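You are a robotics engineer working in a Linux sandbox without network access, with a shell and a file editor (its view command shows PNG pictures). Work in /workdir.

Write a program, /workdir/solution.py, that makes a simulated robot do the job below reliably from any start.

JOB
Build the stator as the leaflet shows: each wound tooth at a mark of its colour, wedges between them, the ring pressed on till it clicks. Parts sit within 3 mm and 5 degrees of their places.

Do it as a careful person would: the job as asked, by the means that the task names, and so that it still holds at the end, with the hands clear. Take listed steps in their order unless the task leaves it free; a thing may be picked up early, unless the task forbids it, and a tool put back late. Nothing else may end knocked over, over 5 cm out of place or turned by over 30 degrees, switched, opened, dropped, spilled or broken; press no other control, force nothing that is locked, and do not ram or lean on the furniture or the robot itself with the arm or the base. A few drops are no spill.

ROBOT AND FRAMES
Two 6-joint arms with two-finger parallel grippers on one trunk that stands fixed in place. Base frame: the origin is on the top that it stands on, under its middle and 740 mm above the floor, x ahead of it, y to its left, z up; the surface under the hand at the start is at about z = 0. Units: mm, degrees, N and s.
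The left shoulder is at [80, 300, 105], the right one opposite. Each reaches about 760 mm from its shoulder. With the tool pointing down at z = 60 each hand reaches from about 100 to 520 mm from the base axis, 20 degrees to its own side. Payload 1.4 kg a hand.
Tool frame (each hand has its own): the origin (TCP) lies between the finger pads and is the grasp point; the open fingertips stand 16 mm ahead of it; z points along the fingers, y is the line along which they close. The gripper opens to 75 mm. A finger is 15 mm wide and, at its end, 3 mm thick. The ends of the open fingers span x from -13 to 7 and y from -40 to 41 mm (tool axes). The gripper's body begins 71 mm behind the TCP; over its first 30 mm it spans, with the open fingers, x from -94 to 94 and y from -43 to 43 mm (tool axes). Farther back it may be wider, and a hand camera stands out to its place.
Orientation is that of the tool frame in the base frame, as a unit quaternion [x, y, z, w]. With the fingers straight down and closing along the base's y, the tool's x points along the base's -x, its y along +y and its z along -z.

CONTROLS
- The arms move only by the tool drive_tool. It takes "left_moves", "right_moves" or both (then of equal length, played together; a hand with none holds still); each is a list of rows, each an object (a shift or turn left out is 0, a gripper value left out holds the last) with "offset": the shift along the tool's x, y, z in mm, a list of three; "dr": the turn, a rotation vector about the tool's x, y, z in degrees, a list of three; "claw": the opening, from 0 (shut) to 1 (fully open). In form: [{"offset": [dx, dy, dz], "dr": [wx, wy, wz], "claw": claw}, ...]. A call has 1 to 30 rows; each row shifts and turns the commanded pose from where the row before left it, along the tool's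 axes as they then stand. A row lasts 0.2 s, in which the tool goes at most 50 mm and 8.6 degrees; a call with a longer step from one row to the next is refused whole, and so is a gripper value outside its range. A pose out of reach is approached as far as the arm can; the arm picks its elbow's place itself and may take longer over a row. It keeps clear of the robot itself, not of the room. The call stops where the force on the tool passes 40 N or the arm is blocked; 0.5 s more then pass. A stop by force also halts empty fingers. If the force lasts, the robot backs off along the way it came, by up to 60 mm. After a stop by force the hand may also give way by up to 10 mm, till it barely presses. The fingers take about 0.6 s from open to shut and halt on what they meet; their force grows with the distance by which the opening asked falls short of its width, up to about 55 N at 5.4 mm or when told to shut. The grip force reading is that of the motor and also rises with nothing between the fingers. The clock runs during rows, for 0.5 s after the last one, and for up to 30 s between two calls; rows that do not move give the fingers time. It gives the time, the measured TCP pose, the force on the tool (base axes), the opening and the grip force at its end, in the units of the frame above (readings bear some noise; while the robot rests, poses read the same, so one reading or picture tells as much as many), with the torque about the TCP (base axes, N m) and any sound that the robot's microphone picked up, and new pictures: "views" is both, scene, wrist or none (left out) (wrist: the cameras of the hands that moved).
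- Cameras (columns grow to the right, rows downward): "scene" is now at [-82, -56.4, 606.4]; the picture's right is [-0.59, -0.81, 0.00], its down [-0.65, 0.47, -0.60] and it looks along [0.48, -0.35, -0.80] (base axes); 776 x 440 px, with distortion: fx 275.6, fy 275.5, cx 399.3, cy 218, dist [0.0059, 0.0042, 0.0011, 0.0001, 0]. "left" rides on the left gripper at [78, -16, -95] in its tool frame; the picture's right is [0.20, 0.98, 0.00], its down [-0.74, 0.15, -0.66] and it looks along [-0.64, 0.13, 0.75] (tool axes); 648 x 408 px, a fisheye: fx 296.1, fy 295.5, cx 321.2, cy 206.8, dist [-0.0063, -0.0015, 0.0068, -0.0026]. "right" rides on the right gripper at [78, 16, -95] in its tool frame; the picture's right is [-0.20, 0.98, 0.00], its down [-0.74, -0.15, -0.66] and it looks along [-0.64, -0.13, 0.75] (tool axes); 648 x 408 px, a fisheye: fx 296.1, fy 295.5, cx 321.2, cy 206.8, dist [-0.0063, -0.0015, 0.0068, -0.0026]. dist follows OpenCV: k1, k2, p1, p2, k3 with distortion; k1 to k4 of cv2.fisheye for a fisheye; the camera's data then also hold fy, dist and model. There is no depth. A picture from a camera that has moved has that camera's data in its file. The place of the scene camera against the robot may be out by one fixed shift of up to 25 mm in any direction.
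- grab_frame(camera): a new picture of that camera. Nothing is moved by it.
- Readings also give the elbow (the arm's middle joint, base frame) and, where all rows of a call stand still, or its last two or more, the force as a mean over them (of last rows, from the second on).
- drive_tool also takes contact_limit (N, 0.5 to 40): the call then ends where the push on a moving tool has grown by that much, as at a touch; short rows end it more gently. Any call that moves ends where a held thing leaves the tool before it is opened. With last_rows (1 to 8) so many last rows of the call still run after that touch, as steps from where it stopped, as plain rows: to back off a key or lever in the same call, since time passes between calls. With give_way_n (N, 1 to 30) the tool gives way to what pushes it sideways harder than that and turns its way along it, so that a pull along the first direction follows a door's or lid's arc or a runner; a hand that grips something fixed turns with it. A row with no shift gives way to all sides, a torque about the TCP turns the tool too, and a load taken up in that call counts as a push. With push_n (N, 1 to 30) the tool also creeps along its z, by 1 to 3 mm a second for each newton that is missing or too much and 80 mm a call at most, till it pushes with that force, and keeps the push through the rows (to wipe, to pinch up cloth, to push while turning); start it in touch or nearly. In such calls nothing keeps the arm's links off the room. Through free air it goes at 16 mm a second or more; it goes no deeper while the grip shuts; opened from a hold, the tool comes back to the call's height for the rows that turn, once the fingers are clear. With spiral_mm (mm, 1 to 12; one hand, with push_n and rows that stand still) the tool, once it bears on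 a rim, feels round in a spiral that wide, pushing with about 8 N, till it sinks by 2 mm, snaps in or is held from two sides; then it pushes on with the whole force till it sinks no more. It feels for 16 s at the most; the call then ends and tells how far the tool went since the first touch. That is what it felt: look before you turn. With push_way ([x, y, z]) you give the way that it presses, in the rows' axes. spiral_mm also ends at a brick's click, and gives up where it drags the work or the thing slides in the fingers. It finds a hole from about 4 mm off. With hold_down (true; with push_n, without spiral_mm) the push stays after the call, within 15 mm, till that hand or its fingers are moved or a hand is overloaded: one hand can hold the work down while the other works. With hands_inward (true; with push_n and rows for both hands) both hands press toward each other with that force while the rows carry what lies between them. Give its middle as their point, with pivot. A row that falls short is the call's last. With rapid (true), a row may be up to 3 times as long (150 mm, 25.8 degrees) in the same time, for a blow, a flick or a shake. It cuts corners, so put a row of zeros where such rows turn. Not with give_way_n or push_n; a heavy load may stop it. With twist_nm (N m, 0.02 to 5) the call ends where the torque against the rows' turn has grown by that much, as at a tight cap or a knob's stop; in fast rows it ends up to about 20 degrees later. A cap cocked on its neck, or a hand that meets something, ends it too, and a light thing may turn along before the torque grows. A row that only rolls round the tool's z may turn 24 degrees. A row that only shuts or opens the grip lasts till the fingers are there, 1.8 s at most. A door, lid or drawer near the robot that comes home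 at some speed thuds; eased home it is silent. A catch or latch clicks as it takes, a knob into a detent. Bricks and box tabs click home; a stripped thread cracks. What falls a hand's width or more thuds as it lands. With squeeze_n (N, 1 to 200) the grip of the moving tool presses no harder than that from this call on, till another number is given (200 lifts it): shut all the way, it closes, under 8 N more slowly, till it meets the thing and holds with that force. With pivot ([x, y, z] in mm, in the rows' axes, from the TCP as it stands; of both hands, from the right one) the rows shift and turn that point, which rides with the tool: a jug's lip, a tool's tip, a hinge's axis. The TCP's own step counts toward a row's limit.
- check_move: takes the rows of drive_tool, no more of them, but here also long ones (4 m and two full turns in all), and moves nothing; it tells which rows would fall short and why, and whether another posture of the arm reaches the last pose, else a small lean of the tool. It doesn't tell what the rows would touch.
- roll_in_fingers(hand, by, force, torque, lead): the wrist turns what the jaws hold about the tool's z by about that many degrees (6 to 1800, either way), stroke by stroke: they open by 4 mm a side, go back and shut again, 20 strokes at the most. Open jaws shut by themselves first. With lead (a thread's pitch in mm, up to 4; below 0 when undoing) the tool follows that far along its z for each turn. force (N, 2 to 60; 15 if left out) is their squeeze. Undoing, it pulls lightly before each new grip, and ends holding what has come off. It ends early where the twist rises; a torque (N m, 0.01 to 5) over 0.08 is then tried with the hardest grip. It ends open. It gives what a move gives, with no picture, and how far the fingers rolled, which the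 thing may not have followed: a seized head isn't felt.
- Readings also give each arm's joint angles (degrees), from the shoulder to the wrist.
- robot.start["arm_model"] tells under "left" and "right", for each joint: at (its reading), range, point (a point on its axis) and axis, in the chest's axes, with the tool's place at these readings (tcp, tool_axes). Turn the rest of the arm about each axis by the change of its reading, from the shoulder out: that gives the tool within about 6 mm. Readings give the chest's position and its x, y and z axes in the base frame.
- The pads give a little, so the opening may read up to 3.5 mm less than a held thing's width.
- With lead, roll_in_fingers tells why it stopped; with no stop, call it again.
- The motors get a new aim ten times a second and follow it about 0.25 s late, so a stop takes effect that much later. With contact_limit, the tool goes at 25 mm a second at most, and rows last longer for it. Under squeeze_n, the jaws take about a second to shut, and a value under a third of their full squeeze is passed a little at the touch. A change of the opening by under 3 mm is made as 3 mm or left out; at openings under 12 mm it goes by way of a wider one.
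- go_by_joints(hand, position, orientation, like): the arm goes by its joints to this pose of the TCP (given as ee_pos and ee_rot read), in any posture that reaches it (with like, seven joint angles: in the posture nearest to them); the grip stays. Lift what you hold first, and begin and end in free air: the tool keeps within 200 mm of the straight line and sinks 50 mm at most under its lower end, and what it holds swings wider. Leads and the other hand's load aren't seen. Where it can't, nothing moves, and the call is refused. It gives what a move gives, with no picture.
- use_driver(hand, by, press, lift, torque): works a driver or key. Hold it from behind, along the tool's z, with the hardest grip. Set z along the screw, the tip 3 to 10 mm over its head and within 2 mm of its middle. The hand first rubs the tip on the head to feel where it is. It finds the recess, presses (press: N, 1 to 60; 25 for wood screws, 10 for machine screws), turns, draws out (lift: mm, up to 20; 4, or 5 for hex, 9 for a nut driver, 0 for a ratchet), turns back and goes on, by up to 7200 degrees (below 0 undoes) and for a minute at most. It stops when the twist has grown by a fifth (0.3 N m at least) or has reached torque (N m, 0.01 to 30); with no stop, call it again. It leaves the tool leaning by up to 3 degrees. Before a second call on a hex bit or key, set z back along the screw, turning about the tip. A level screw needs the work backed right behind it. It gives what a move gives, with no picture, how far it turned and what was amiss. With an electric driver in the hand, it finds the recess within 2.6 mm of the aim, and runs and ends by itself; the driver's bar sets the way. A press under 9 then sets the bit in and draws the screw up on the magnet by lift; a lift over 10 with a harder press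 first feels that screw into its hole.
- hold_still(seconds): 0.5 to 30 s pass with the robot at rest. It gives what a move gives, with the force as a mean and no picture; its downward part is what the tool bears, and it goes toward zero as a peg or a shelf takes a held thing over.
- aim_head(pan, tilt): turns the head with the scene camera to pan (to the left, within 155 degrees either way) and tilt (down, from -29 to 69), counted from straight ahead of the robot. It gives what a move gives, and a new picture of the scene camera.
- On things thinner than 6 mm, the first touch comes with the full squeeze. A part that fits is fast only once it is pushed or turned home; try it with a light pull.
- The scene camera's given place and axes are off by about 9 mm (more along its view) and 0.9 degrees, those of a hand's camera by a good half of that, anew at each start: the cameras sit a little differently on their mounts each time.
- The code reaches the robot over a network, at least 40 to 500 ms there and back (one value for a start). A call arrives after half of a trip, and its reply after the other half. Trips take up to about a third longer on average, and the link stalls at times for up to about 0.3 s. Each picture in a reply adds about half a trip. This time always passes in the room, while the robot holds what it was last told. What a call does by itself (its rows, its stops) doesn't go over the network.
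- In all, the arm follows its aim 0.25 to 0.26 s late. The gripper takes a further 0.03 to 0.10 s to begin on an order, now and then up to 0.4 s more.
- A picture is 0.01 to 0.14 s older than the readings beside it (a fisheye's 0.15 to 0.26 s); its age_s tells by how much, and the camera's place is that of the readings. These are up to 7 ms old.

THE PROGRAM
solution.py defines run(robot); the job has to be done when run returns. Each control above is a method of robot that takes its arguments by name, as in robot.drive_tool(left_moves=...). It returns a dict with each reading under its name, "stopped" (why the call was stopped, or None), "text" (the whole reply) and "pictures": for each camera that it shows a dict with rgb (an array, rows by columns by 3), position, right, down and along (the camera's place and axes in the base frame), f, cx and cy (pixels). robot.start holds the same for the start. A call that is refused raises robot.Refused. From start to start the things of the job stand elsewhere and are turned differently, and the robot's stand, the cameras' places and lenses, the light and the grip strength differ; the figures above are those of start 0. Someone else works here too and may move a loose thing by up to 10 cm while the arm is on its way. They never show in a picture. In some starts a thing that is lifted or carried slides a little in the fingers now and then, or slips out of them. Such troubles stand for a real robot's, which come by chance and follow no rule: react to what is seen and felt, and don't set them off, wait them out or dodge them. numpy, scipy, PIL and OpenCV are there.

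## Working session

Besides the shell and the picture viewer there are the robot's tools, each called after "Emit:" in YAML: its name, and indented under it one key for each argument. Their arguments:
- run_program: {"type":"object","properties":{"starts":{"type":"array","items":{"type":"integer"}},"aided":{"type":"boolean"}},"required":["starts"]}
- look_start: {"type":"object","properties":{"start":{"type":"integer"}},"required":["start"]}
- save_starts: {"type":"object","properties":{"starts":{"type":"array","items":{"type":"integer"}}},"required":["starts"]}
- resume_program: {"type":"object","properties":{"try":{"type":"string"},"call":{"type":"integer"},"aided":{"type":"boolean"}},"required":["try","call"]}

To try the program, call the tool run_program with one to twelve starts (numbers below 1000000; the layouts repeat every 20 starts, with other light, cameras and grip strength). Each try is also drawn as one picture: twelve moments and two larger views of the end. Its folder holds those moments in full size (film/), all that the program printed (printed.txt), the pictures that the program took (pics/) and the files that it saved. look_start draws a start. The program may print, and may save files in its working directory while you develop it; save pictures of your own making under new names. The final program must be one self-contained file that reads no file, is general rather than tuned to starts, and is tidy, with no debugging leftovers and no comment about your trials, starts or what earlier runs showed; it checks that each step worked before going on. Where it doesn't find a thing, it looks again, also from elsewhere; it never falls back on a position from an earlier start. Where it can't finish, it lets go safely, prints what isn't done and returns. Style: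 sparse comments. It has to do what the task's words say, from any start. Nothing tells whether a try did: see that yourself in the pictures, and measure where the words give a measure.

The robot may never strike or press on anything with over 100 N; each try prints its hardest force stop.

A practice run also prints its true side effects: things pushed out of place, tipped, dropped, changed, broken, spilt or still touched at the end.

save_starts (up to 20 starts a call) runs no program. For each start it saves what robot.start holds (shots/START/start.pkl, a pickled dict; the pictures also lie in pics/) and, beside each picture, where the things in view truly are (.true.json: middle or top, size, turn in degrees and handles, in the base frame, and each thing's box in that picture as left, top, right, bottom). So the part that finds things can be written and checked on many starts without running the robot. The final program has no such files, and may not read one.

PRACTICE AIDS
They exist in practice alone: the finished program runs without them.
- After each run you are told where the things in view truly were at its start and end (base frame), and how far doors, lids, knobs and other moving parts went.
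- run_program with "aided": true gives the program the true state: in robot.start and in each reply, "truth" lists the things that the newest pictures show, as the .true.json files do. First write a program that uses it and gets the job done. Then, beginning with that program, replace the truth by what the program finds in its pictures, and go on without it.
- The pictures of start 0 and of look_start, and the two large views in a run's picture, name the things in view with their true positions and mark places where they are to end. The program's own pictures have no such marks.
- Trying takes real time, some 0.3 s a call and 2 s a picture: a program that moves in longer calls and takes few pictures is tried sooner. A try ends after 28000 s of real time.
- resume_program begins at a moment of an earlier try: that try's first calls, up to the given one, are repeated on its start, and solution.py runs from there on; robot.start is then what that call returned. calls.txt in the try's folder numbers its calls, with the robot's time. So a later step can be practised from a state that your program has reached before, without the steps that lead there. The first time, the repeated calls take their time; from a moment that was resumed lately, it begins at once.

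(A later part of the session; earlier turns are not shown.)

Emit:
run_program:
  starts: [1025,1029,1032,1034,1038,1020,1021,1023,1027,1031,1035,1039]

```text
start 1025: the program ran to its end; ended at 1003 s after 649 calls; force stops 0; side effects: none; picture: runs/064_start1025/film.png
truly, at the start (base frame, mm): red wound tooth middle [410.0, -19.0, 34.0], turned 72.0 degrees; yellow wound tooth middle [91.0, 18.0, 34.0], turned 36.0 degrees; blue wound tooth middle [360.0, 28.0, 34.0], turned 14.0 degrees; red wound tooth middle [125.0, -112.0, 34.0], turned 68.0 degrees; yellow wound tooth middle [179.0, 55.0, 34.0], turned 34.0 degrees; blue wound tooth middle [177.0, 134.0, 34.0], turned 46.0 degrees; red wound tooth middle [231.0, -108.0, 34.0], turned 64.0 degrees; yellow wound tooth middle [250.0, 31.0, 34.0], turned -136.0 degrees; blue wound tooth middle [303.0, -177.0, 34.0], turned 56.0 degrees; cream spacer wedge middle [364.0, -463.0, 45.0], turned -11.0 degrees; cream spacer wedge middle [415.0, -473.0, 45.0], turned -11.0 degrees; cream spacer wedge middle [466.0, -483.0, 45.0], turned -11.0 degrees; cream spacer wedge middle [372.0, -424.0, 45.0], turned -11.0 degrees; cream spacer wedge middle [423.0, -434.0, 45.0], turned -11.0 degrees; cream spacer wedge middle [474.0, -444.0, 45.0], turned -11.0 degrees; cream spacer wedge middle [380.0, -384.0, 45.0], turned -11.0 degrees
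truly, at the end (base frame, mm): red wound tooth middle [419.0, -88.0, 42.0], turned 105.0 degrees; yellow wound tooth middle [430.0, -203.0, 42.0], turned -96.0 degrees; blue wound tooth middle [468.0, -194.0, 42.0], turned -55.0 degrees; red wound tooth middle [491.0, -160.0, 42.0], turned -15.0 degrees; yellow wound tooth middle [488.0, -121.0, 42.0], turned 25.0 degrees; blue wound tooth middle [376.0, -150.0, 42.0], turned -176.0 degrees; red wound tooth middle [393.0, -186.0, 42.0], turned -135.0 degrees; yellow wound tooth middle [387.0, -111.0, 42.0], turned 145.0 degrees; blue wound tooth middle [459.0, -92.0, 42.0], turned 64.0 degrees; cream spacer wedge middle [379.0, -130.0, 47.0], turned 165.0 degrees; cream spacer wedge middle [481.0, -178.0, 47.0], turned -35.0 degrees; cream spacer wedge middle [475.0, -105.0, 47.0], turned 44.0 degrees; cream spacer wedge middle [410.0, -198.0, 47.0], turned -115.0 degrees; cream spacer wedge middle [382.0, -169.0, 47.0], turned -155.0 degrees; cream spacer wedge middle [493.0, -140.0, 47.0], turned 6.0 degrees; cream spacer wedge middle [402.0, -97.0, 47.0], turned 125.0 degrees

start 1029: the program ran to its end; ended at 1412 s after 2564 calls; force stops 0; side effects: none; picture: runs/064_start1029/film.png
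truly, at the start (base frame, mm): red wound tooth middle [464.0, 248.0, 34.0], turned -18.0 degrees; yellow wound tooth middle [166.0, 438.0, 34.0], turned 47.0 degrees; blue wound tooth middle [410.0, 405.0, 34.0], turned 13.0 degrees; red wound tooth middle [150.0, 331.0, 34.0], turned 15.0 degrees; yellow wound tooth middle [329.0, 519.0, 34.0], turned 8.0 degrees; blue wound tooth middle [450.0, 487.0, 34.0], turned -9.0 degrees; red wound tooth middle [261.0, 314.0, 34.0], turned -23.0 degrees; yellow wound tooth middle [293.0, 417.0, 34.0], turned -68.0 degrees; blue wound tooth middle [447.0, 345.0, 34.0], turned 12.0 degrees; cream spacer wedge middle [189.0, -37.0, 45.0], turned -116.0 degrees; cream spacer wedge middle [167.0, -84.0, 45.0], turned -116.0 degrees; cream spacer wedge middle [144.0, -131.0, 45.0], turned -116.0 degrees; cream spacer wedge middle [225.0, -54.0, 45.0], turned -116.0 degrees; cream spacer wedge middle [203.0, -101.0, 45.0], turned -116.0 degrees; cream spacer wedge middle [181.0, -148.0, 45.0], turned -116.0 degrees; cream spacer wedge middle [261.0, -72.0, 45.0], turned -116.0 degrees
truly, at the end (base frame, mm): red wound tooth middle [385.0, 190.0, 42.0], turned 61.0 degrees; yellow wound tooth middle [345.0, 198.0, 42.0], turned 101.0 degrees; blue wound tooth middle [410.0, 160.0, 42.0], turned 21.0 degrees; red wound tooth middle [384.0, 89.0, 42.0], turned -59.0 degrees; yellow wound tooth middle [310.0, 102.0, 42.0], turned -140.0 degrees; blue wound tooth middle [345.0, 82.0, 42.0], turned -100.0 degrees; red wound tooth middle [297.0, 140.0, 42.0], turned 179.0 degrees; yellow wound tooth middle [410.0, 120.0, 42.0], turned -21.0 degrees; blue wound tooth middle [310.0, 177.0, 42.0], turned 140.0 degrees; cream spacer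 wedge middle [301.0, 159.0, 47.0], turned 159.0 degrees; cream spacer wedge middle [365.0, 84.0, 47.0], turned -79.0 degrees; cream spacer wedge middle [399.0, 104.0, 47.0], turned -41.0 degrees; cream spacer wedge middle [300.0, 120.0, 47.0], turned -160.0 degrees; cream spacer wedge middle [399.0, 177.0, 47.0], turned 41.0 degrees; cream spacer wedge middle [412.0, 140.0, 47.0], turned 0.0 degrees; cream spacer wedge middle [326.0, 90.0, 47.0], turned -120.0 degrees

start 1032: the program ran to its end; ended at 966 s after 602 calls; force stops 0; side effects: none; picture: runs/064_start1032/film.png
truly, at the start (base frame, mm): red wound tooth middle [405.0, 362.0, 34.0], turned 13.0 degrees; yellow wound tooth middle [131.0, 481.0, 34.0], turned 6.0 degrees; blue wound tooth middle [393.0, 495.0, 34.0], turned 7.0 degrees; red wound tooth middle [197.0, 477.0, 34.0], turned 13.0 degrees; yellow wound tooth middle [206.0, 569.0, 34.0], turned -13.0 degrees; blue wound tooth middle [392.0, 568.0, 34.0], turned 2.0 degrees; red wound tooth middle [212.0, 406.0, 34.0], turned 31.0 degrees; yellow wound tooth middle [320.0, 532.0, 34.0], turned -20.0 degrees; blue wound tooth middle [280.0, 442.0, 34.0], turned -35.0 degrees; cream spacer wedge middle [88.0, 87.0, 45.0], turned -72.0 degrees; cream spacer wedge middle [104.0, 38.0, 45.0], turned -72.0 degrees; cream spacer wedge middle [120.0, -12.0, 45.0], turned -72.0 degrees; cream spacer wedge middle [126.0, 99.0, 45.0], turned -72.0 degrees; cream spacer wedge middle [142.0, 50.0, 45.0], turned -72.0 degrees; cream spacer wedge middle [158.0, 0.0, 45.0], turned -72.0 degrees; cream spacer wedge middle [164.0, 112.0, 45.0], turned -72.0 degrees
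truly, at the end (base frame, mm): red wound tooth middle [296.0, 240.0, 42.0], turned -179.0 degrees; yellow wound tooth middle [410.0, 220.0, 42.0], turned -20.0 degrees; blue wound tooth middle [310.0, 278.0, 42.0], turned 139.0 degrees; red wound tooth middle [384.0, 189.0, 42.0], turned -60.0 degrees; yellow wound tooth middle [310.0, 202.0, 42.0], turned -140.0 degrees; blue wound tooth middle [410.0, 260.0, 42.0], turned 19.0 degrees; red wound tooth middle [384.0, 291.0, 42.0], turned 60.0 degrees; yellow wound tooth middle [344.0, 298.0, 42.0], turned 100.0 degrees; blue wound tooth middle [344.0, 182.0, 42.0], turned -100.0 degrees; cream spacer wedge middle [326.0, 289.0, 47.0], turned 119.0 degrees; cream spacer wedge middle [326.0, 190.0, 47.0], turned -119.0 degrees; cream spacer wedge middle [365.0, 182.0, 47.0], turned -79.0 degrees; cream spacer wedge middle [300.0, 260.0, 47.0], turned 160.0 degrees; cream spacer wedge middle [365.0, 298.0, 47.0], turned 78.0 degrees; cream spacer wedge middle [414.0, 240.0, 47.0], turned 0.0 degrees; cream spacer wedge middle [302.0, 221.0, 47.0], turned -160.0 degrees

start 1034: the program ran to its end; ended at 1132 s after 687 calls; force stops 0; side effects: none; picture: runs/064_start1034/film.png
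truly, at the start (base frame, mm): red wound tooth middle [397.0, 10.0, 34.0], turned 67.0 degrees; yellow wound tooth middle [53.0, -94.0, 34.0], turned 49.0 degrees; blue wound tooth middle [297.0, 82.0, 34.0], turned 38.0 degrees; red wound tooth middle [222.0, -188.0, 34.0], turned 93.0 degrees; yellow wound tooth middle [186.0, -30.0, 34.0], turned 26.0 degrees; blue wound tooth middle [192.0, 95.0, 34.0], turned 69.0 degrees; red wound tooth middle [312.0, -116.0, 34.0], turned -169.0 degrees; yellow wound tooth middle [243.0, 37.0, 34.0], turned 1.0 degrees; blue wound tooth middle [259.0, -57.0, 34.0], turned 64.0 degrees; cream spacer wedge middle [354.0, -360.0, 45.0], turned -18.0 degrees; cream spacer wedge middle [404.0, -375.0, 45.0], turned -18.0 degrees; cream spacer wedge middle [453.0, -391.0, 45.0], turned -18.0 degrees; cream spacer wedge middle [366.0, -322.0, 45.0], turned -18.0 degrees; cream spacer wedge middle [416.0, -337.0, 45.0], turned -18.0 degrees; cream spacer wedge middle [465.0, -353.0, 45.0], turned -18.0 degrees; cream spacer wedge middle [378.0, -284.0, 45.0], turned -18.0 degrees
truly, at the end (base frame, mm): red wound tooth middle [419.0, -88.0, 42.0], turned 105.0 degrees; yellow wound tooth middle [430.0, -203.0, 42.0], turned -95.0 degrees; blue wound tooth middle [377.0, -150.0, 42.0], turned -173.0 degrees; red wound tooth middle [492.0, -160.0, 42.0], turned -14.0 degrees; yellow wound tooth middle [387.0, -111.0, 42.0], turned 145.0 degrees; blue wound tooth middle [459.0, -92.0, 42.0], turned 65.0 degrees; red wound tooth middle [393.0, -187.0, 42.0], turned -134.0 degrees; yellow wound tooth middle [488.0, -120.0, 42.0], turned 25.0 degrees; blue wound tooth middle [468.0, -194.0, 42.0], turned -55.0 degrees; cream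 spacer wedge middle [384.0, -168.0, 47.0], turned -153.0 degrees; cream spacer wedge middle [411.0, -196.0, 47.0], turned -115.0 degrees; cream spacer wedge middle [440.0, -87.0, 47.0], turned 85.0 degrees; cream spacer wedge middle [401.0, -97.0, 47.0], turned 125.0 degrees; cream spacer wedge middle [493.0, -140.0, 47.0], turned 6.0 degrees; cream spacer wedge middle [481.0, -178.0, 47.0], turned -35.0 degrees; cream spacer wedge middle [449.0, -200.0, 47.0], turned -75.0 degrees

start 1038: the program ran to its end; ended at 3163 s after 1680 calls; force stops 0; side effects: none; picture: runs/064_start1038/film.png
truly, at the start (base frame, mm): red wound tooth middle [391.0, 89.0, 34.0], turned 73.0 degrees; yellow wound tooth middle [126.0, -103.0, 34.0], turned 73.0 degrees; blue wound tooth middle [344.0, 11.0, 34.0], turned 33.0 degrees; red wound tooth middle [162.0, -42.0, 34.0], turned 72.0 degrees; yellow wound tooth middle [130.0, 24.0, 34.0], turned 35.0 degrees; blue wound tooth middle [151.0, 105.0, 34.0], turned 141.0 degrees; red wound tooth middle [235.0, -123.0, 34.0], turned 42.0 degrees; yellow wound tooth middle [209.0, 12.0, 34.0], turned 65.0 degrees; blue wound tooth middle [280.0, -16.0, 34.0], turned 49.0 degrees; cream spacer wedge middle [347.0, -355.0, 45.0], turned -73.0 degrees; cream spacer wedge middle [363.0, -404.0, 45.0], turned -73.0 degrees; cream spacer wedge middle [378.0, -454.0, 45.0], turned -73.0 degrees; cream spacer wedge middle [386.0, -343.0, 45.0], turned -73.0 degrees; cream spacer wedge middle [401.0, -392.0, 45.0], turned -73.0 degrees; cream spacer wedge middle [417.0, -442.0, 45.0], turned -73.0 degrees; cream spacer wedge middle [424.0, -331.0, 45.0], turned -73.0 degrees
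truly, at the end (base frame, mm): red wound tooth middle [492.0, -160.0, 42.0], turned -15.0 degrees; yellow wound tooth middle [388.0, -110.0, 42.0], turned 149.0 degrees; blue wound tooth middle [469.0, -193.0, 42.0], turned -55.0 degrees; red wound tooth middle [420.0, -88.0, 42.0], turned 107.0 degrees; yellow wound tooth middle [488.0, -120.0, 42.0], turned 25.0 degrees; blue wound tooth middle [401.0, -148.0, 42.0], turned -176.0 degrees; red wound tooth middle [394.0, -187.0, 42.0], turned -139.0 degrees; yellow wound tooth middle [430.0, -204.0, 42.0], turned -96.0 degrees; blue wound tooth middle [460.0, -92.0, 42.0], turned 65.0 degrees; cream spacer wedge middle [380.0, -164.0, 47.0], turned -157.0 degrees; cream spacer wedge middle [411.0, -199.0, 47.0], turned -116.0 degrees; cream spacer wedge middle [476.0, -104.0, 47.0], turned 45.0 degrees; cream spacer wedge middle [403.0, -97.0, 47.0], turned 127.0 degrees; cream spacer wedge middle [482.0, -178.0, 47.0], turned -35.0 degrees; cream spacer wedge middle [450.0, -201.0, 47.0], turned -75.0 degrees; cream spacer wedge middle [377.0, -136.0, 47.0], turned 172.0 degrees
Not done: 1 x blue tooth to set, 2 x wedge to set, the ring to press home; the blue tooth is not in its place.

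start 1020: the program ran to its end; ended at 909 s after 612 calls; force stops 0; side effects: none; picture: runs/064_start1020/film.png
truly, at the start (base frame, mm): red wound tooth middle [407.0, -120.0, 34.0], turned 8.0 degrees; yellow wound tooth middle [345.0, 137.0, 34.0], turned 0.0 degrees; blue wound tooth middle [396.0, -17.0, 34.0], turned 3.0 degrees; red wound tooth middle [147.0, -78.0, 34.0], turned -19.0 degrees; yellow wound tooth middle [262.0, 113.0, 34.0], turned 30.0 degrees; blue wound tooth middle [353.0, 74.0, 34.0], turned 29.0 degrees; red wound tooth middle [174.0, -144.0, 34.0], turned -12.0 degrees; yellow wound tooth middle [217.0, 1.0, 34.0], turned 4.0 degrees; blue wound tooth middle [219.0, -54.0, 34.0], turned -2.0 degrees; cream spacer wedge middle [153.0, -437.0, 45.0], turned -123.0 degrees; cream spacer wedge middle [125.0, -481.0, 45.0], turned -123.0 degrees; cream spacer wedge middle [215.0, -415.0, 45.0], turned -123.0 degrees; cream spacer wedge middle [187.0, -458.0, 45.0], turned -123.0 degrees; cream spacer wedge middle [159.0, -502.0, 45.0], turned -123.0 degrees; cream spacer wedge middle [249.0, -436.0, 45.0], turned -123.0 degrees; cream spacer wedge middle [221.0, -480.0, 45.0], turned -123.0 degrees
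truly, at the end (base frame, mm): red wound tooth middle [384.0, -209.0, 42.0], turned 60.0 degrees; yellow wound tooth middle [345.0, -202.0, 42.0], turned 100.0 degrees; blue wound tooth middle [410.0, -240.0, 42.0], turned 21.0 degrees; red wound tooth middle [296.0, -260.0, 42.0], turned 180.0 degrees; yellow wound tooth middle [310.0, -297.0, 42.0], turned -140.0 degrees; blue wound tooth middle [310.0, -222.0, 42.0], turned 140.0 degrees; red wound tooth middle [384.0, -311.0, 42.0], turned -59.0 degrees; yellow wound tooth middle [410.0, -281.0, 42.0], turned -19.0 degrees; blue wound tooth middle [344.0, -318.0, 42.0], turned -100.0 degrees; cream spacer wedge middle [365.0, -203.0, 47.0], turned 80.0 degrees; cream spacer wedge middle [326.0, -210.0, 47.0], turned 120.0 degrees; cream spacer wedge middle [412.0, -261.0, 47.0], turned 1.0 degrees; cream spacer wedge middle [302.0, -279.0, 47.0], turned -160.0 degrees; cream spacer wedge middle [399.0, -297.0, 47.0], turned -39.0 degrees; cream spacer wedge middle [365.0, -317.0, 47.0], turned -79.0 degrees; cream spacer wedge middle [327.0, -309.0, 47.0], turned -120.0 degrees

start 1021: the program ran to its end; ended at 1102 s after 835 calls; force stops 0; side effects: none; picture: runs/064_start1021/film.png
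truly, at the start (base frame, mm): red wound tooth middle [414.0, 222.0, 34.0], turned 6.0 degrees; yellow wound tooth middle [170.0, 260.0, 34.0], turned -17.0 degrees; blue wound tooth middle [426.0, 302.0, 34.0], turned -77.0 degrees; red wound tooth middle [250.0, 330.0, 34.0], turned -7.0 degrees; yellow wound tooth middle [214.0, 399.0, 34.0], turned 91.0 degrees; blue wound tooth middle [304.0, 424.0, 34.0], turned 15.0 degrees; red wound tooth middle [225.0, 148.0, 34.0], turned -35.0 degrees; yellow wound tooth middle [331.0, 306.0, 34.0], turned 4.0 degrees; blue wound tooth middle [309.0, 246.0, 34.0], turned -16.0 degrees; cream spacer wedge middle [210.0, -119.0, 45.0], turned -84.0 degrees; cream spacer wedge middle [215.0, -171.0, 45.0], turned -84.0 degrees; cream spacer wedge middle [220.0, -223.0, 45.0], turned -84.0 degrees; cream spacer wedge middle [250.0, -115.0, 45.0], turned -84.0 degrees; cream spacer wedge middle [255.0, -167.0, 45.0], turned -84.0 degrees; cream spacer wedge middle [260.0, -219.0, 45.0], turned -84.0 degrees; cream spacer wedge middle [289.0, -111.0, 45.0], turned -84.0 degrees
truly, at the end (base frame, mm): red wound tooth middle [384.0, -11.0, 42.0], turned -59.0 degrees; yellow wound tooth middle [410.0, 19.0, 42.0], turned -17.0 degrees; blue wound tooth middle [345.0, -18.0, 42.0], turned -100.0 degrees; red wound tooth middle [385.0, 91.0, 42.0], turned 60.0 degrees; yellow wound tooth middle [345.0, 98.0, 42.0], turned 102.0 degrees; blue wound tooth middle [311.0, 78.0, 42.0], turned 144.0 degrees; red wound tooth middle [297.0, 41.0, 42.0], turned -178.0 degrees; yellow wound tooth middle [310.0, 2.0, 42.0], turned -141.0 degrees; blue wound tooth middle [410.0, 61.0, 42.0], turned 19.0 degrees; cream spacer wedge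 middle [301.0, 60.0, 47.0], turned 161.0 degrees; cream spacer wedge middle [414.0, 40.0, 47.0], turned 0.0 degrees; cream spacer wedge middle [300.0, 21.0, 47.0], turned -158.0 degrees; cream spacer wedge middle [327.0, 91.0, 47.0], turned 122.0 degrees; cream spacer wedge middle [399.0, 77.0, 47.0], turned 40.0 degrees; cream spacer wedge middle [399.0, 2.0, 47.0], turned -39.0 degrees; cream spacer wedge middle [366.0, 96.0, 47.0], turned 80.0 degrees

start 1023: the program ran to its end; ended at 993 s after 877 calls; force stops 0; side effects: none; picture: runs/064_start1023/film.png
truly, at the start (base frame, mm): red wound tooth middle [433.0, -125.0, 34.0], turned -168.0 degrees; yellow wound tooth middle [121.0, -13.0, 34.0], turned 17.0 degrees; blue wound tooth middle [416.0, 13.0, 34.0], turned -14.0 degrees; red wound tooth middle [240.0, 9.0, 34.0], turned -6.0 degrees; yellow wound tooth middle [353.0, 112.0, 34.0], turned -21.0 degrees; blue wound tooth middle [280.0, 125.0, 34.0], turned 18.0 degrees; red wound tooth middle [125.0, -195.0, 34.0], turned 156.0 degrees; yellow wound tooth middle [254.0, -91.0, 34.0], turned -97.0 degrees; blue wound tooth middle [240.0, -163.0, 34.0], turned 35.0 degrees; cream spacer wedge middle [133.0, -447.0, 45.0], turned -62.0 degrees; cream spacer wedge middle [158.0, -493.0, 45.0], turned -62.0 degrees; cream spacer wedge middle [182.0, -539.0, 45.0], turned -62.0 degrees; cream spacer wedge middle [169.0, -428.0, 45.0], turned -62.0 degrees; cream spacer wedge middle [193.0, -474.0, 45.0], turned -62.0 degrees; cream spacer wedge middle [218.0, -520.0, 45.0], turned -62.0 degrees; cream spacer wedge middle [204.0, -410.0, 45.0], turned -62.0 degrees
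truly, at the end (base frame, mm): red wound tooth middle [297.0, -260.0, 42.0], turned 179.0 degrees; yellow wound tooth middle [410.0, -280.0, 42.0], turned -20.0 degrees; blue wound tooth middle [345.0, -318.0, 42.0], turned -100.0 degrees; red wound tooth middle [384.0, -310.0, 42.0], turned -60.0 degrees; yellow wound tooth middle [344.0, -203.0, 42.0], turned 99.0 degrees; blue wound tooth middle [410.0, -240.0, 42.0], turned 19.0 degrees; red wound tooth middle [384.0, -209.0, 42.0], turned 60.0 degrees; yellow wound tooth middle [310.0, -298.0, 42.0], turned -140.0 degrees; blue wound tooth middle [310.0, -222.0, 42.0], turned 140.0 degrees; cream spacer wedge middle [364.0, -204.0, 47.0], turned 79.0 degrees; cream spacer wedge middle [301.0, -280.0, 47.0], turned -161.0 degrees; cream spacer wedge middle [400.0, -297.0, 47.0], turned -40.0 degrees; cream spacer wedge middle [326.0, -211.0, 47.0], turned 120.0 degrees; cream spacer wedge middle [326.0, -311.0, 47.0], turned -122.0 degrees; cream spacer wedge middle [412.0, -260.0, 47.0], turned 0.0 degrees; cream spacer wedge middle [302.0, -241.0, 47.0], turned 160.0 degrees

start 1027: the program ran to its end; ended at 1133 s after 707 calls; force stops 0; side effects: none; picture: runs/064_start1027/film.png
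truly, at the start (base frame, mm): red wound tooth middle [273.0, 352.0, 34.0], turned -117.0 degrees; yellow wound tooth middle [192.0, 467.0, 34.0], turned 0.0 degrees; blue wound tooth middle [422.0, 486.0, 34.0], turned -9.0 degrees; red wound tooth middle [214.0, 531.0, 34.0], turned -13.0 degrees; yellow wound tooth middle [351.0, 626.0, 34.0], turned -4.0 degrees; blue wound tooth middle [478.0, 612.0, 34.0], turned -9.0 degrees; red wound tooth middle [151.0, 405.0, 34.0], turned 22.0 degrees; yellow wound tooth middle [319.0, 502.0, 34.0], turned 6.0 degrees; blue wound tooth middle [325.0, 428.0, 34.0], turned 24.0 degrees; cream spacer wedge middle [97.0, 43.0, 45.0], turned -58.0 degrees; cream spacer wedge middle [125.0, -2.0, 45.0], turned -58.0 degrees; cream spacer wedge middle [152.0, -46.0, 45.0], turned -58.0 degrees; cream spacer wedge middle [131.0, 64.0, 45.0], turned -58.0 degrees; cream spacer wedge middle [159.0, 20.0, 45.0], turned -58.0 degrees; cream spacer wedge middle [186.0, -24.0, 45.0], turned -58.0 degrees; cream spacer wedge middle [165.0, 85.0, 45.0], turned -58.0 degrees
truly, at the end (base frame, mm): red wound tooth middle [384.0, 189.0, 42.0], turned -60.0 degrees; yellow wound tooth middle [410.0, 220.0, 42.0], turned -20.0 degrees; blue wound tooth middle [344.0, 182.0, 42.0], turned -100.0 degrees; red wound tooth middle [384.0, 291.0, 42.0], turned 60.0 degrees; yellow wound tooth middle [310.0, 202.0, 42.0], turned -139.0 degrees; blue wound tooth middle [410.0, 260.0, 42.0], turned 20.0 degrees; red wound tooth middle [296.0, 240.0, 42.0], turned -179.0 degrees; yellow wound tooth middle [345.0, 298.0, 42.0], turned 100.0 degrees; blue wound tooth middle [311.0, 277.0, 42.0], turned 141.0 degrees; cream spacer wedge middle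 [366.0, 298.0, 47.0], turned 80.0 degrees; cream spacer wedge middle [301.0, 220.0, 47.0], turned -159.0 degrees; cream spacer wedge middle [399.0, 202.0, 47.0], turned -40.0 degrees; cream spacer wedge middle [327.0, 289.0, 47.0], turned 120.0 degrees; cream spacer wedge middle [326.0, 190.0, 47.0], turned -119.0 degrees; cream spacer wedge middle [413.0, 240.0, 47.0], turned 0.0 degrees; cream spacer wedge middle [302.0, 260.0, 47.0], turned 161.0 degrees

start 1031: the program ran to its end; ended at 1005 s after 884 calls; force stops 1, the hardest at 40 N; side effects: none; picture: runs/064_start1031/film.png
truly, at the start (base frame, mm): red wound tooth middle [323.0, 163.0, 34.0], turned -33.0 degrees; yellow wound tooth middle [225.0, 395.0, 34.0], turned 19.0 degrees; blue wound tooth middle [419.0, 315.0, 34.0], turned 4.0 degrees; red wound tooth middle [164.0, 283.0, 34.0], turned 5.0 degrees; yellow wound tooth middle [281.0, 328.0, 34.0], turned -13.0 degrees; blue wound tooth middle [402.0, 433.0, 34.0], turned -11.0 degrees; red wound tooth middle [222.0, 205.0, 34.0], turned 26.0 degrees; yellow wound tooth middle [409.0, 250.0, 34.0], turned -140.0 degrees; blue wound tooth middle [403.0, 156.0, 34.0], turned 13.0 degrees; cream spacer wedge middle [146.0, -76.0, 45.0], turned -54.0 degrees; cream spacer wedge middle [176.0, -118.0, 45.0], turned -54.0 degrees; cream spacer wedge middle [207.0, -160.0, 45.0], turned -54.0 degrees; cream spacer wedge middle [178.0, -53.0, 45.0], turned -54.0 degrees; cream spacer wedge middle [208.0, -95.0, 45.0], turned -54.0 degrees; cream spacer wedge middle [239.0, -137.0, 45.0], turned -54.0 degrees; cream spacer wedge middle [210.0, -29.0, 45.0], turned -54.0 degrees
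truly, at the end (base frame, mm): red wound tooth middle [297.0, 40.0, 42.0], turned 180.0 degrees; yellow wound tooth middle [410.0, 19.0, 42.0], turned -20.0 degrees; blue wound tooth middle [410.0, 61.0, 42.0], turned 19.0 degrees; red wound tooth middle [384.0, 91.0, 42.0], turned 59.0 degrees; yellow wound tooth middle [345.0, 98.0, 42.0], turned 101.0 degrees; blue wound tooth middle [345.0, -17.0, 42.0], turned -100.0 degrees; red wound tooth middle [384.0, -11.0, 42.0], turned -60.0 degrees; yellow wound tooth middle [310.0, 2.0, 42.0], turned -141.0 degrees; blue wound tooth middle [311.0, 77.0, 42.0], turned 140.0 degrees; cream spacer wedge middle [327.0, 89.0, 47.0], turned 120.0 degrees; cream spacer wedge middle [365.0, 98.0, 47.0], turned 80.0 degrees; cream spacer wedge middle [365.0, -16.0, 47.0], turned -80.0 degrees; cream spacer wedge middle [301.0, 20.0, 47.0], turned -161.0 degrees; cream spacer wedge middle [412.0, 39.0, 47.0], turned 0.0 degrees; cream spacer wedge middle [326.0, -11.0, 47.0], turned -119.0 degrees; cream spacer wedge middle [400.0, 2.0, 47.0], turned -40.0 degrees

start 1035: the program ran to its end; ended at 1378 s after 685 calls; force stops 0; side effects: none; picture: runs/064_start1035/film.png
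truly, at the start (base frame, mm): red wound tooth middle [415.0, 327.0, 34.0], turned 1.0 degrees; yellow wound tooth middle [335.0, 545.0, 34.0], turned -161.0 degrees; blue wound tooth middle [407.0, 383.0, 34.0], turned -7.0 degrees; red wound tooth middle [274.0, 420.0, 34.0], turned 17.0 degrees; yellow wound tooth middle [350.0, 482.0, 34.0], turned -11.0 degrees; blue wound tooth middle [414.0, 464.0, 34.0], turned 3.0 degrees; red wound tooth middle [266.0, 350.0, 34.0], turned 44.0 degrees; yellow wound tooth middle [336.0, 410.0, 34.0], turned 3.0 degrees; blue wound tooth middle [253.0, 220.0, 34.0], turned -20.0 degrees; cream spacer wedge middle [192.0, -61.0, 45.0], turned -109.0 degrees; cream spacer wedge middle [175.0, -110.0, 45.0], turned -109.0 degrees; cream spacer wedge middle [158.0, -160.0, 45.0], turned -109.0 degrees; cream spacer wedge middle [230.0, -74.0, 45.0], turned -109.0 degrees; cream spacer wedge middle [213.0, -123.0, 45.0], turned -109.0 degrees; cream spacer wedge middle [196.0, -173.0, 45.0], turned -109.0 degrees; cream spacer wedge middle [268.0, -87.0, 45.0], turned -109.0 degrees
truly, at the end (base frame, mm): red wound tooth middle [384.0, 89.0, 42.0], turned -60.0 degrees; yellow wound tooth middle [345.0, 198.0, 42.0], turned 100.0 degrees; blue wound tooth middle [410.0, 160.0, 42.0], turned 20.0 degrees; red wound tooth middle [296.0, 139.0, 42.0], turned 179.0 degrees; yellow wound tooth middle [410.0, 119.0, 42.0], turned -20.0 degrees; blue wound tooth middle [345.0, 82.0, 42.0], turned -101.0 degrees; red wound tooth middle [384.0, 191.0, 42.0], turned 60.0 degrees; yellow wound tooth middle [310.0, 103.0, 42.0], turned -140.0 degrees; blue wound tooth middle [310.0, 178.0, 42.0], turned 140.0 degrees; cream spacer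 wedge middle [300.0, 159.0, 47.0], turned 160.0 degrees; cream spacer wedge middle [398.0, 176.0, 47.0], turned 40.0 degrees; cream spacer wedge middle [301.0, 120.0, 47.0], turned -161.0 degrees; cream spacer wedge middle [398.0, 103.0, 47.0], turned -40.0 degrees; cream spacer wedge middle [365.0, 84.0, 47.0], turned -81.0 degrees; cream spacer wedge middle [326.0, 89.0, 47.0], turned -121.0 degrees; cream spacer wedge middle [365.0, 197.0, 47.0], turned 80.0 degrees

start 1039: the program ran to its end; ended at 1127 s after 770 calls; force stops 0; side effects: none; picture: runs/064_start1039/film.png
truly, at the start (base frame, mm): red wound tooth middle [311.0, 64.0, 34.0], turned 14.0 degrees; yellow wound tooth middle [167.0, 198.0, 34.0], turned 6.0 degrees; blue wound tooth middle [465.0, 227.0, 34.0], turned 38.0 degrees; red wound tooth middle [246.0, 216.0, 34.0], turned 15.0 degrees; yellow wound tooth middle [393.0, 218.0, 34.0], turned 2.0 degrees; blue wound tooth middle [439.0, 302.0, 34.0], turned 146.0 degrees; red wound tooth middle [133.0, 37.0, 34.0], turned -9.0 degrees; yellow wound tooth middle [426.0, 132.0, 34.0], turned -46.0 degrees; blue wound tooth middle [391.0, 66.0, 34.0], turned -15.0 degrees; cream spacer wedge middle [163.0, -181.0, 45.0], turned -74.0 degrees; cream spacer wedge middle [177.0, -231.0, 45.0], turned -74.0 degrees; cream spacer wedge middle [192.0, -280.0, 45.0], turned -74.0 degrees; cream spacer wedge middle [201.0, -169.0, 45.0], turned -74.0 degrees; cream spacer wedge middle [216.0, -219.0, 45.0], turned -74.0 degrees; cream spacer wedge middle [230.0, -269.0, 45.0], turned -74.0 degrees; cream spacer wedge middle [239.0, -158.0, 45.0], turned -74.0 degrees
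truly, at the end (base frame, mm): red wound tooth middle [385.0, -9.0, 42.0], turned 61.0 degrees; yellow wound tooth middle [345.0, -3.0, 42.0], turned 99.0 degrees; blue wound tooth middle [410.0, -40.0, 42.0], turned 20.0 degrees; red wound tooth middle [296.0, -60.0, 42.0], turned -180.0 degrees; yellow wound tooth middle [410.0, -81.0, 42.0], turned -19.0 degrees; blue wound tooth middle [310.0, -22.0, 42.0], turned 141.0 degrees; red wound tooth middle [384.0, -111.0, 42.0], turned -60.0 degrees; yellow wound tooth middle [310.0, -98.0, 42.0], turned -140.0 degrees; blue wound tooth middle [345.0, -118.0, 42.0], turned -100.0 degrees; cream spacer wedge middle [300.0, -39.0, 47.0], turned 161.0 degrees; cream spacer wedge middle [365.0, -3.0, 47.0], turned 78.0 degrees; cream spacer wedge middle [326.0, -10.0, 47.0], turned 119.0 degrees; cream spacer wedge middle [327.0, -110.0, 47.0], turned -120.0 degrees; cream spacer wedge middle [301.0, -80.0, 47.0], turned -160.0 degrees; cream spacer wedge middle [399.0, -97.0, 47.0], turned -39.0 degrees; cream spacer wedge middle [365.0, -117.0, 47.0], turned -80.0 degrees
```

```bash
cd /workdir/runs; cat 064_start*/printed.txt; ls 064_start1038 064_start1038/pics | head -20; ls 064_start1038/pics | wc -l; grep -n "hold_still" 064_start*/calls.txt | cut -c1-80
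```

```text
Not done: 1 x blue tooth to set, 2 x wedge to set, the ring to press home; the blue tooth is not in its place.
064_start1038:
calls.txt
film
film.png
pics
printed.txt
solution.py

064_start1038/pics:
000_left.json
000_left.png
000_right.json
000_right.png
000_scene.json
000_scene.png
002_left.json
002_left.png
004_left.json
004_left.png
006_left.json
866
064_start1038/calls.txt:173:173 289.9 s hold_still
064_start1038/calls.txt:289:289 518.9 s hold_still
```

View /workdir/runs/064_start1038/film.png

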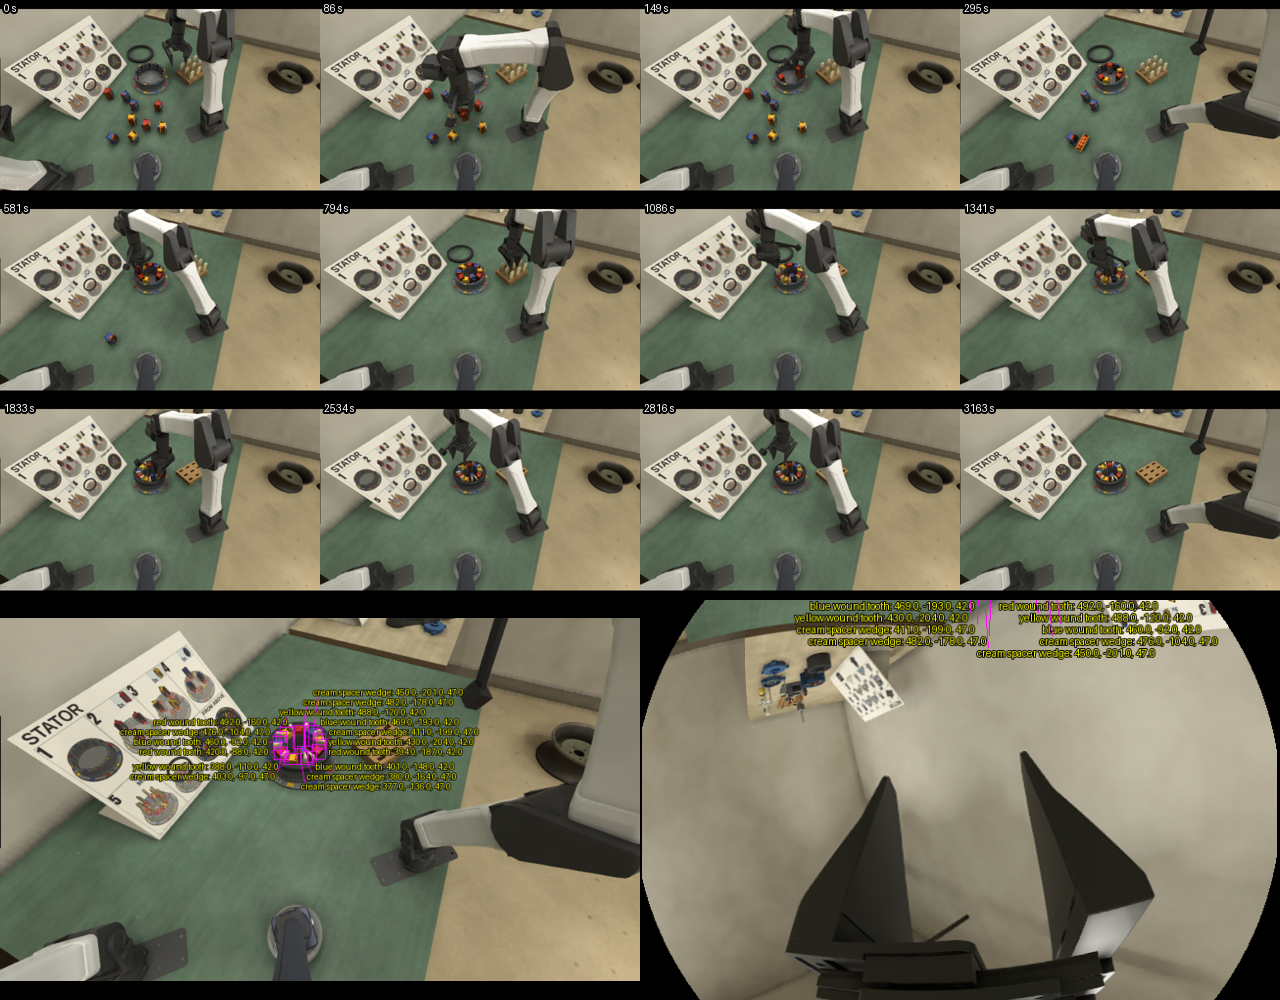

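```bash
cd /workdir/runs; export OMP_NUM_THREADS=1; ls ../dev/*.py | tr '\n' ' ' | sed 's#../dev/##g'; echo; cat ../dev/t_mv.py | head -40; cat ../dev/mo.py; awk '{print $1,$2,$4}' 064_start1038/calls.txt | sed -n '280,480p' | grep -v drive_tool | awk '{printf "%s:%s:%s ",$1,$2,substr($3,1,4)}'; echo; ls 064_start1038/pics/*.png | sed 's#.*/##; s/.png//' | sed -n '75,150p' | tr '\n' ' '
```

```text
ba.py base.py build.py dbg.py dry.py e.py ed.py fake.py final.py fitfinger.py ins.py kin0.py lm.py m.py mm.py mo.py models0.py mont.py mount.py p1.py p2.py p3.py p4.py p5.py plot.py r1.py res.py ringdet.py sol.py sol_old.py t.py t1.py t2.py t3.py t4.py t5.py t6.py t7.py t8.py t_c.py t_c2.py t_flip.py t_flip2.py t_leaf.py t_mem.py t_mv.py t_mv1.py t_mv2.py t_mv3.py t_mv4.py t_r.py t_ref.py t_scene.py t_self.py t_self2.py t_w.py t_w2.py t_w3.py t_wall.py t_wall2.py u.py vis.py w1.py wr.py wr2.py x_1005.py x_cap.py x_drop.py x_drop2.py x_few.py x_fric.py x_ins.py x_near.py x_pitch.py x_press.py x_ring.py x_self.py x_servo.py x_shove.py x_t.py x_wdrop.py 
from t_c import *
import time,json
np.set_printoptions(precision=1,suppress=True,linewidth=200)
st0=pickle.load(open(sorted(glob.glob('/workdir/shots/*/start.pkl'))[0],'rb'))
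MOUNTS={h:inv(tool_pose(st0,h))@camera_pose(st0['pictures'][h]) for h in('left','right')}
SEATS=[[turn('z',40*k)@shift(58.2,0,8) for k in range(f,9,3)] for f in range(3)]+[[turn('z',20+40*k)@shift(57.2,0,8) for k in range(9)],[shift(z=55.5)]]
KINDS=TEETH+[WEDGES,RINGS]
def block(v,widths=(60,)):
    best=None
    for h,M in MOUNTS.items():
      for w in widths:
        f=Fit([(View(v.lens,np.eye(4)),fingers_shape(w,DARK))],inv(M),(5,5,5,.4,.4,.4),reaches=(16,12,8,5,3,2))
        if best is None or f.score>best[0]: best=f.score,f.pose,w
    v.blockers=[(fingers_shape(best[2]),best[1])];return best[0]
def bodies(ring,skip=None):
    return [(HOUSING,np.eye(4))]+[(k.shape,p) for k,ps in zip(KINDS[:4+ring],SEATS) for p in ps if p is not skip]
def describe(e):
    return np.r_[apply(e,(0,0,39))-(0,0,39),to_vector(e)[3:]]
if __name__=='__main__':
    P='/workdir/runs/060_start1005/pics/'
    for ring,ids in((0,(642,644,646,648,650,652,654,656,660,662)),(1,(697,699,701,703,705,707,709,714,717,719))):
        V=[]
        for n in ids:
            L=json.load(open(P+'%d_right.json'%n));L['rgb']=cv2.imread(P+'%d_right.png'%n)[:,:,::-1]
            v=View(L,camera_pose(L));s=block(v)
            H=shift(434,-145)@turn('z',bearing(np.array([491-434,-161+145])))
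            if V: H=H0
            sh=WOUND
            g=match(v,WOUND,[H],25,[])[0][1] if not V else H
            f=Fit([(v,sh)],g,(10,10,10,2,2,2),[(s_,g@M) for s_,M in bodies(ring) if s_ in(WEDGE,RING)],(16,10,6,4,3,2))
            f=Fit([(v,sh)],f.pose,(10,10,10,2,2,2),[(s_,f.pose@M) for s_,M in bodies(ring) if s_ in(WEDGE,RING)],(6,4,3,2))
            H0=f.pose;print(n,'%.2f %.2f'%(s,f.score),to_vector(f.pose))
            v.camera=inv(f.pose)@v.camera
            if f.score>.5: V.append(v)
        pickle.dump([(v.lens,v.camera,v.blockers[0][1]) for v in V],open('/tmp/v1005_%d.pkl'%ring,'wb'))
        for k,seat in enumerate(SEATS[3]):
            t0=time.time();f=Fit([(v,WEDGE) for v in V],seat,(4,1.5,4,2,5,3),bodies(ring,seat),(8,5,3,2))
            print(k,'%.2f'%f.score,describe(inv(seat)@f.pose),'%.1f'%(time.time()-t0))
import sys,cv2,numpy as np,glob
# mo.py OUT cols file[:x,y,w,h]...
out,cols=sys.argv[1],int(sys.argv[2]);L=[]
for a in sys.argv[3:]:
    f,_,c=a.partition(':');f=sorted(glob.glob(f))[0];im=cv2.imread(f)
    if c: x,y,w,h=map(int,c.split(','));im=im[y:y+h,x:x+w]
    W=1300//cols;im=cv2.resize(im,(W,int(im.shape[0]*W/im.shape[1])),interpolation=cv2.INTER_AREA);cv2.putText(im,f.split('/')[-1][:14],(4,14),0,.5,(255,255,255),1);L.append(im)
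h=max(i.shape[0] for i in L);L=[np.pad(i,((0,h-i.shape[0]),(0,0),(0,0))) for i in L];L+=[L[0]*0]*(-len(L)%cols)
cv2.imwrite(out,np.vstack([np.hstack(L[k:k+cols]) for k in range(0,len(L),cols)]))
280:507.0:grab 281:508.6:chec 289:518.9:hold 291:523.5:grab 293:531.4:grab 302:544.1:grab 306:548.5:grab 311:555.1:grab 313:559.0:grab 322:570.8:grab 328:577.0:grab 338:587.7:grab 339:589.0:chec 341:592.8:chec 343:597.7:grab 344:598.8:chec 346:600.0:grab 347:601.0:chec 354:609.8:grab 359:614.8:grab 369:641.9:grab 376:649.1:grab 386:676.5:grab 399:688.6:grab 409:716.3:grab 418:725.8:grab 423:731.1:grab 432:757.8:grab 448:784.8:grab 452:794.6:grab 454:796.0:grab 463:807.0:grab 467:810.4:grab 478:821.8:grab 
1206_right 1208_right 1210_right 1213_right 1215_right 1217_right 121_right 1238_right 1254_right 1276_right 1278_right 1280_right 1282_right 1284_right 1286_right 1288_right 128_right 1290_right 1292_right 1294_right 1311_right 1323_right 1325_right 1327_right 1329_right 1331_right 1333_right 1335_right 1337_right 1339_right 1341_right 1357_right 1358_right 1360_right 1363_right 1365_right 1367_right 1369_right 1371_right 1373_right 1375_right 1377_right 1379_right 1381_right 1382_right 1384_right 1386_right 1388_right 1390_right 1392_right 1394_right 1396_right 1398_right 139_right 1400_right 1402_right 1405_right 1406_right 1408_right 1410_right 1412_right 1414_right 1416_right 1418_right 1420_right 1422_right 1424_right 1426_right 1428_right 1429_right 1431_right 1433_right 1435_right 1437_right 1439_right 143_right 
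```

```bash
cd /workdir/runs/064_start1038/pics; python /workdir/dev/mo.py /tmp/a.png 3 302_right.png 306_right.png 311_right.png 322_right.png 328_right.png 338_right.png 354_right.png 359_right.png 369_right.png 376_right.png 386_right.png 399_right.png 409_right.png 423_right.png 448_right.png; sed -n '338,450p' ../calls.txt | awk '{printf "%s:%s:%s ",$1,$2,substr($4,1,2)}'
```

```text
338:587.7:gr 339:589.0:ch 340:592.7:dr 341:592.8:ch 342:597.5:dr 343:597.7:gr 344:598.8:ch 345:599.9:dr 346:600.0:gr 347:601.0:ch 348:602.1:dr 349:603.6:dr 350:604.7:dr 351:606.3:dr 352:607.2:dr 353:609.6:dr 354:609.8:gr 355:611.8:dr 356:612.7:dr 357:613.8:dr 358:614.6:dr 359:614.8:gr 360:617.1:dr 361:617.9:dr 362:618.8:dr 363:619.6:dr 364:620.5:dr 365:621.4:dr 366:623.2:dr 367:640.1:dr 368:641.8:dr 369:641.9:gr 370:644.1:dr 371:645.0:dr 372:646.3:dr 373:647.2:dr 374:648.0:dr 375:649.0:dr 376:649.1:gr 377:651.3:dr 378:652.1:dr 379:653.0:dr 380:653.9:dr 381:654.7:dr 382:655.6:dr 383:657.9:dr 384:674.7:dr 385:676.4:dr 386:676.5:gr 387:678.6:dr 388:679.5:dr 389:680.3:dr 390:681.2:dr 391:682.0:dr 392:682.9:dr 393:684.0:dr 394:684.9:dr 395:685.8:dr 396:686.7:dr 397:687.5:dr 398:688.4:dr 399:688.6:gr 400:690.7:dr 401:691.6:dr 402:692.5:dr 403:693.4:dr 404:694.3:dr 405:695.1:dr 406:697.6:dr 407:714.5:dr 408:716.2:dr 409:716.3:gr 410:718.4:dr 411:719.2:dr 412:720.3:dr 413:721.1:dr 414:722.4:dr 415:723.2:dr 416:724.1:dr 417:725.6:dr 418:725.8:gr 419:727.8:dr 420:728.8:dr 421:730.0:dr 422:730.9:dr 423:731.1:gr 424:733.3:dr 425:734.2:dr 426:736.5:dr 427:753.5:dr 428:754.4:dr 429:755.4:dr 430:756.5:dr 431:757.6:dr 432:757.8:gr 433:759.9:dr 434:761.1:dr 435:764.5:dr 436:766.7:dr 437:767.7:dr 438:768.6:dr 439:769.4:dr 440:770.4:dr 441:771.2:dr 442:772.1:dr 443:774.8:dr 444:778.5:dr 445:782.4:dr 446:783.4:dr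 447:784.7:dr 448:784.8:gr 449:787.1:dr 450:791.5:dr Traceback (most recent call last):
  File "/workdir/dev/mo.py", line 5, in <module>
    f,_,c=a.partition(':');f=sorted(glob.glob(f))[0];im=cv2.imread(f)
                             ~~~~~~~~~~~~~~~~~~~~^^^
IndexError: list index out of range
```

View /tmp/a.png

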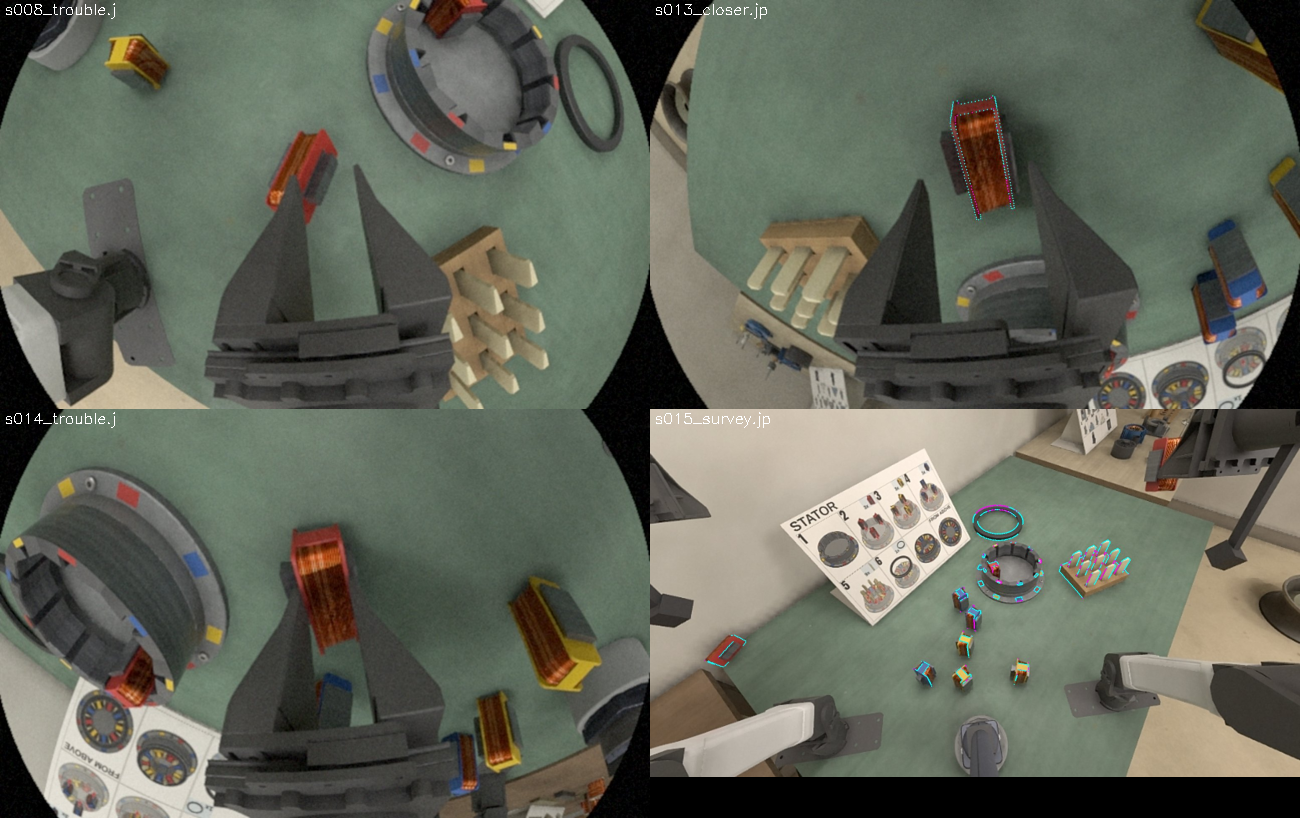

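```bash
cd /workdir/runs/064_start1038/pics; python /workdir/dev/mo.py /tmp/a.png 3 $(for n in 343 346 354 359 369 376 386 399 409 418 423 432 448 463 478; do ls ${n}_*.png; done); ls | grep png | sort -n | sed -n '55,85p' | tr '\n' ' '
```

```text
264_left.png 267_left.png 278_left.png 286_right.png 289_right.png 300_right.png 304_right.png 311_right.png 314_right.png 318_right.png 329_scene.png 331_right.png 340_right.png 344_right.png 350_right.png 352_right.png 361_right.png 367_right.png 378_right.png 383_left.png 386_left.png 394_left.png 400_left.png 410_left.png 418_left.png 428_left.png 442_left.png 453_left.png 462_left.png 467_left.png 477_left.png ls: cannot access '343_*.png': No such file or directory
ls: cannot access '346_*.png': No such file or directory
ls: cannot access '354_*.png': No such file or directory
ls: cannot access '359_*.png': No such file or directory
ls: cannot access '369_*.png': No such file or directory
ls: cannot access '376_*.png': No such file or directory
ls: cannot access '399_*.png': No such file or directory
ls: cannot access '409_*.png': No such file or directory
ls: cannot access '423_*.png': No such file or directory
ls: cannot access '432_*.png': No such file or directory
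ls: cannot access '448_*.png': No such file or directory
ls: cannot access '463_*.png': No such file or directory
ls: cannot access '478_*.png': No such file or directory
```

View /tmp/a.png

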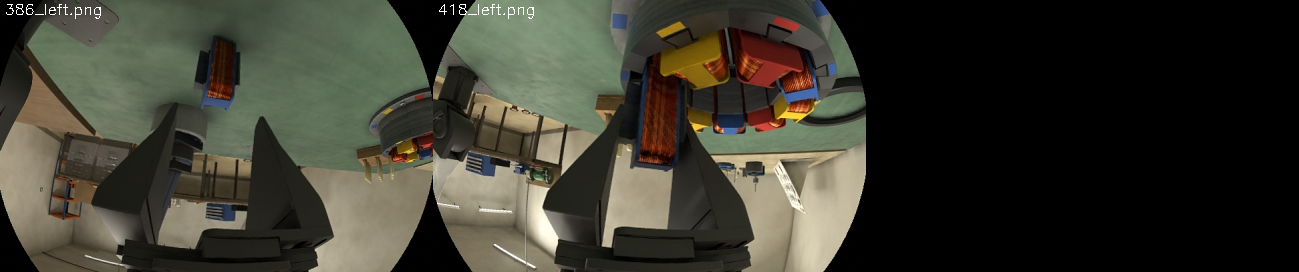

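```bash
cd /workdir/runs/064_start1038/pics; python /workdir/dev/mo.py /tmp/a.png 3 $(ls | grep png | sort -n | awk -F_ '$1>=394 && $1<=540' | head -15)
```

```text
(no output)
```

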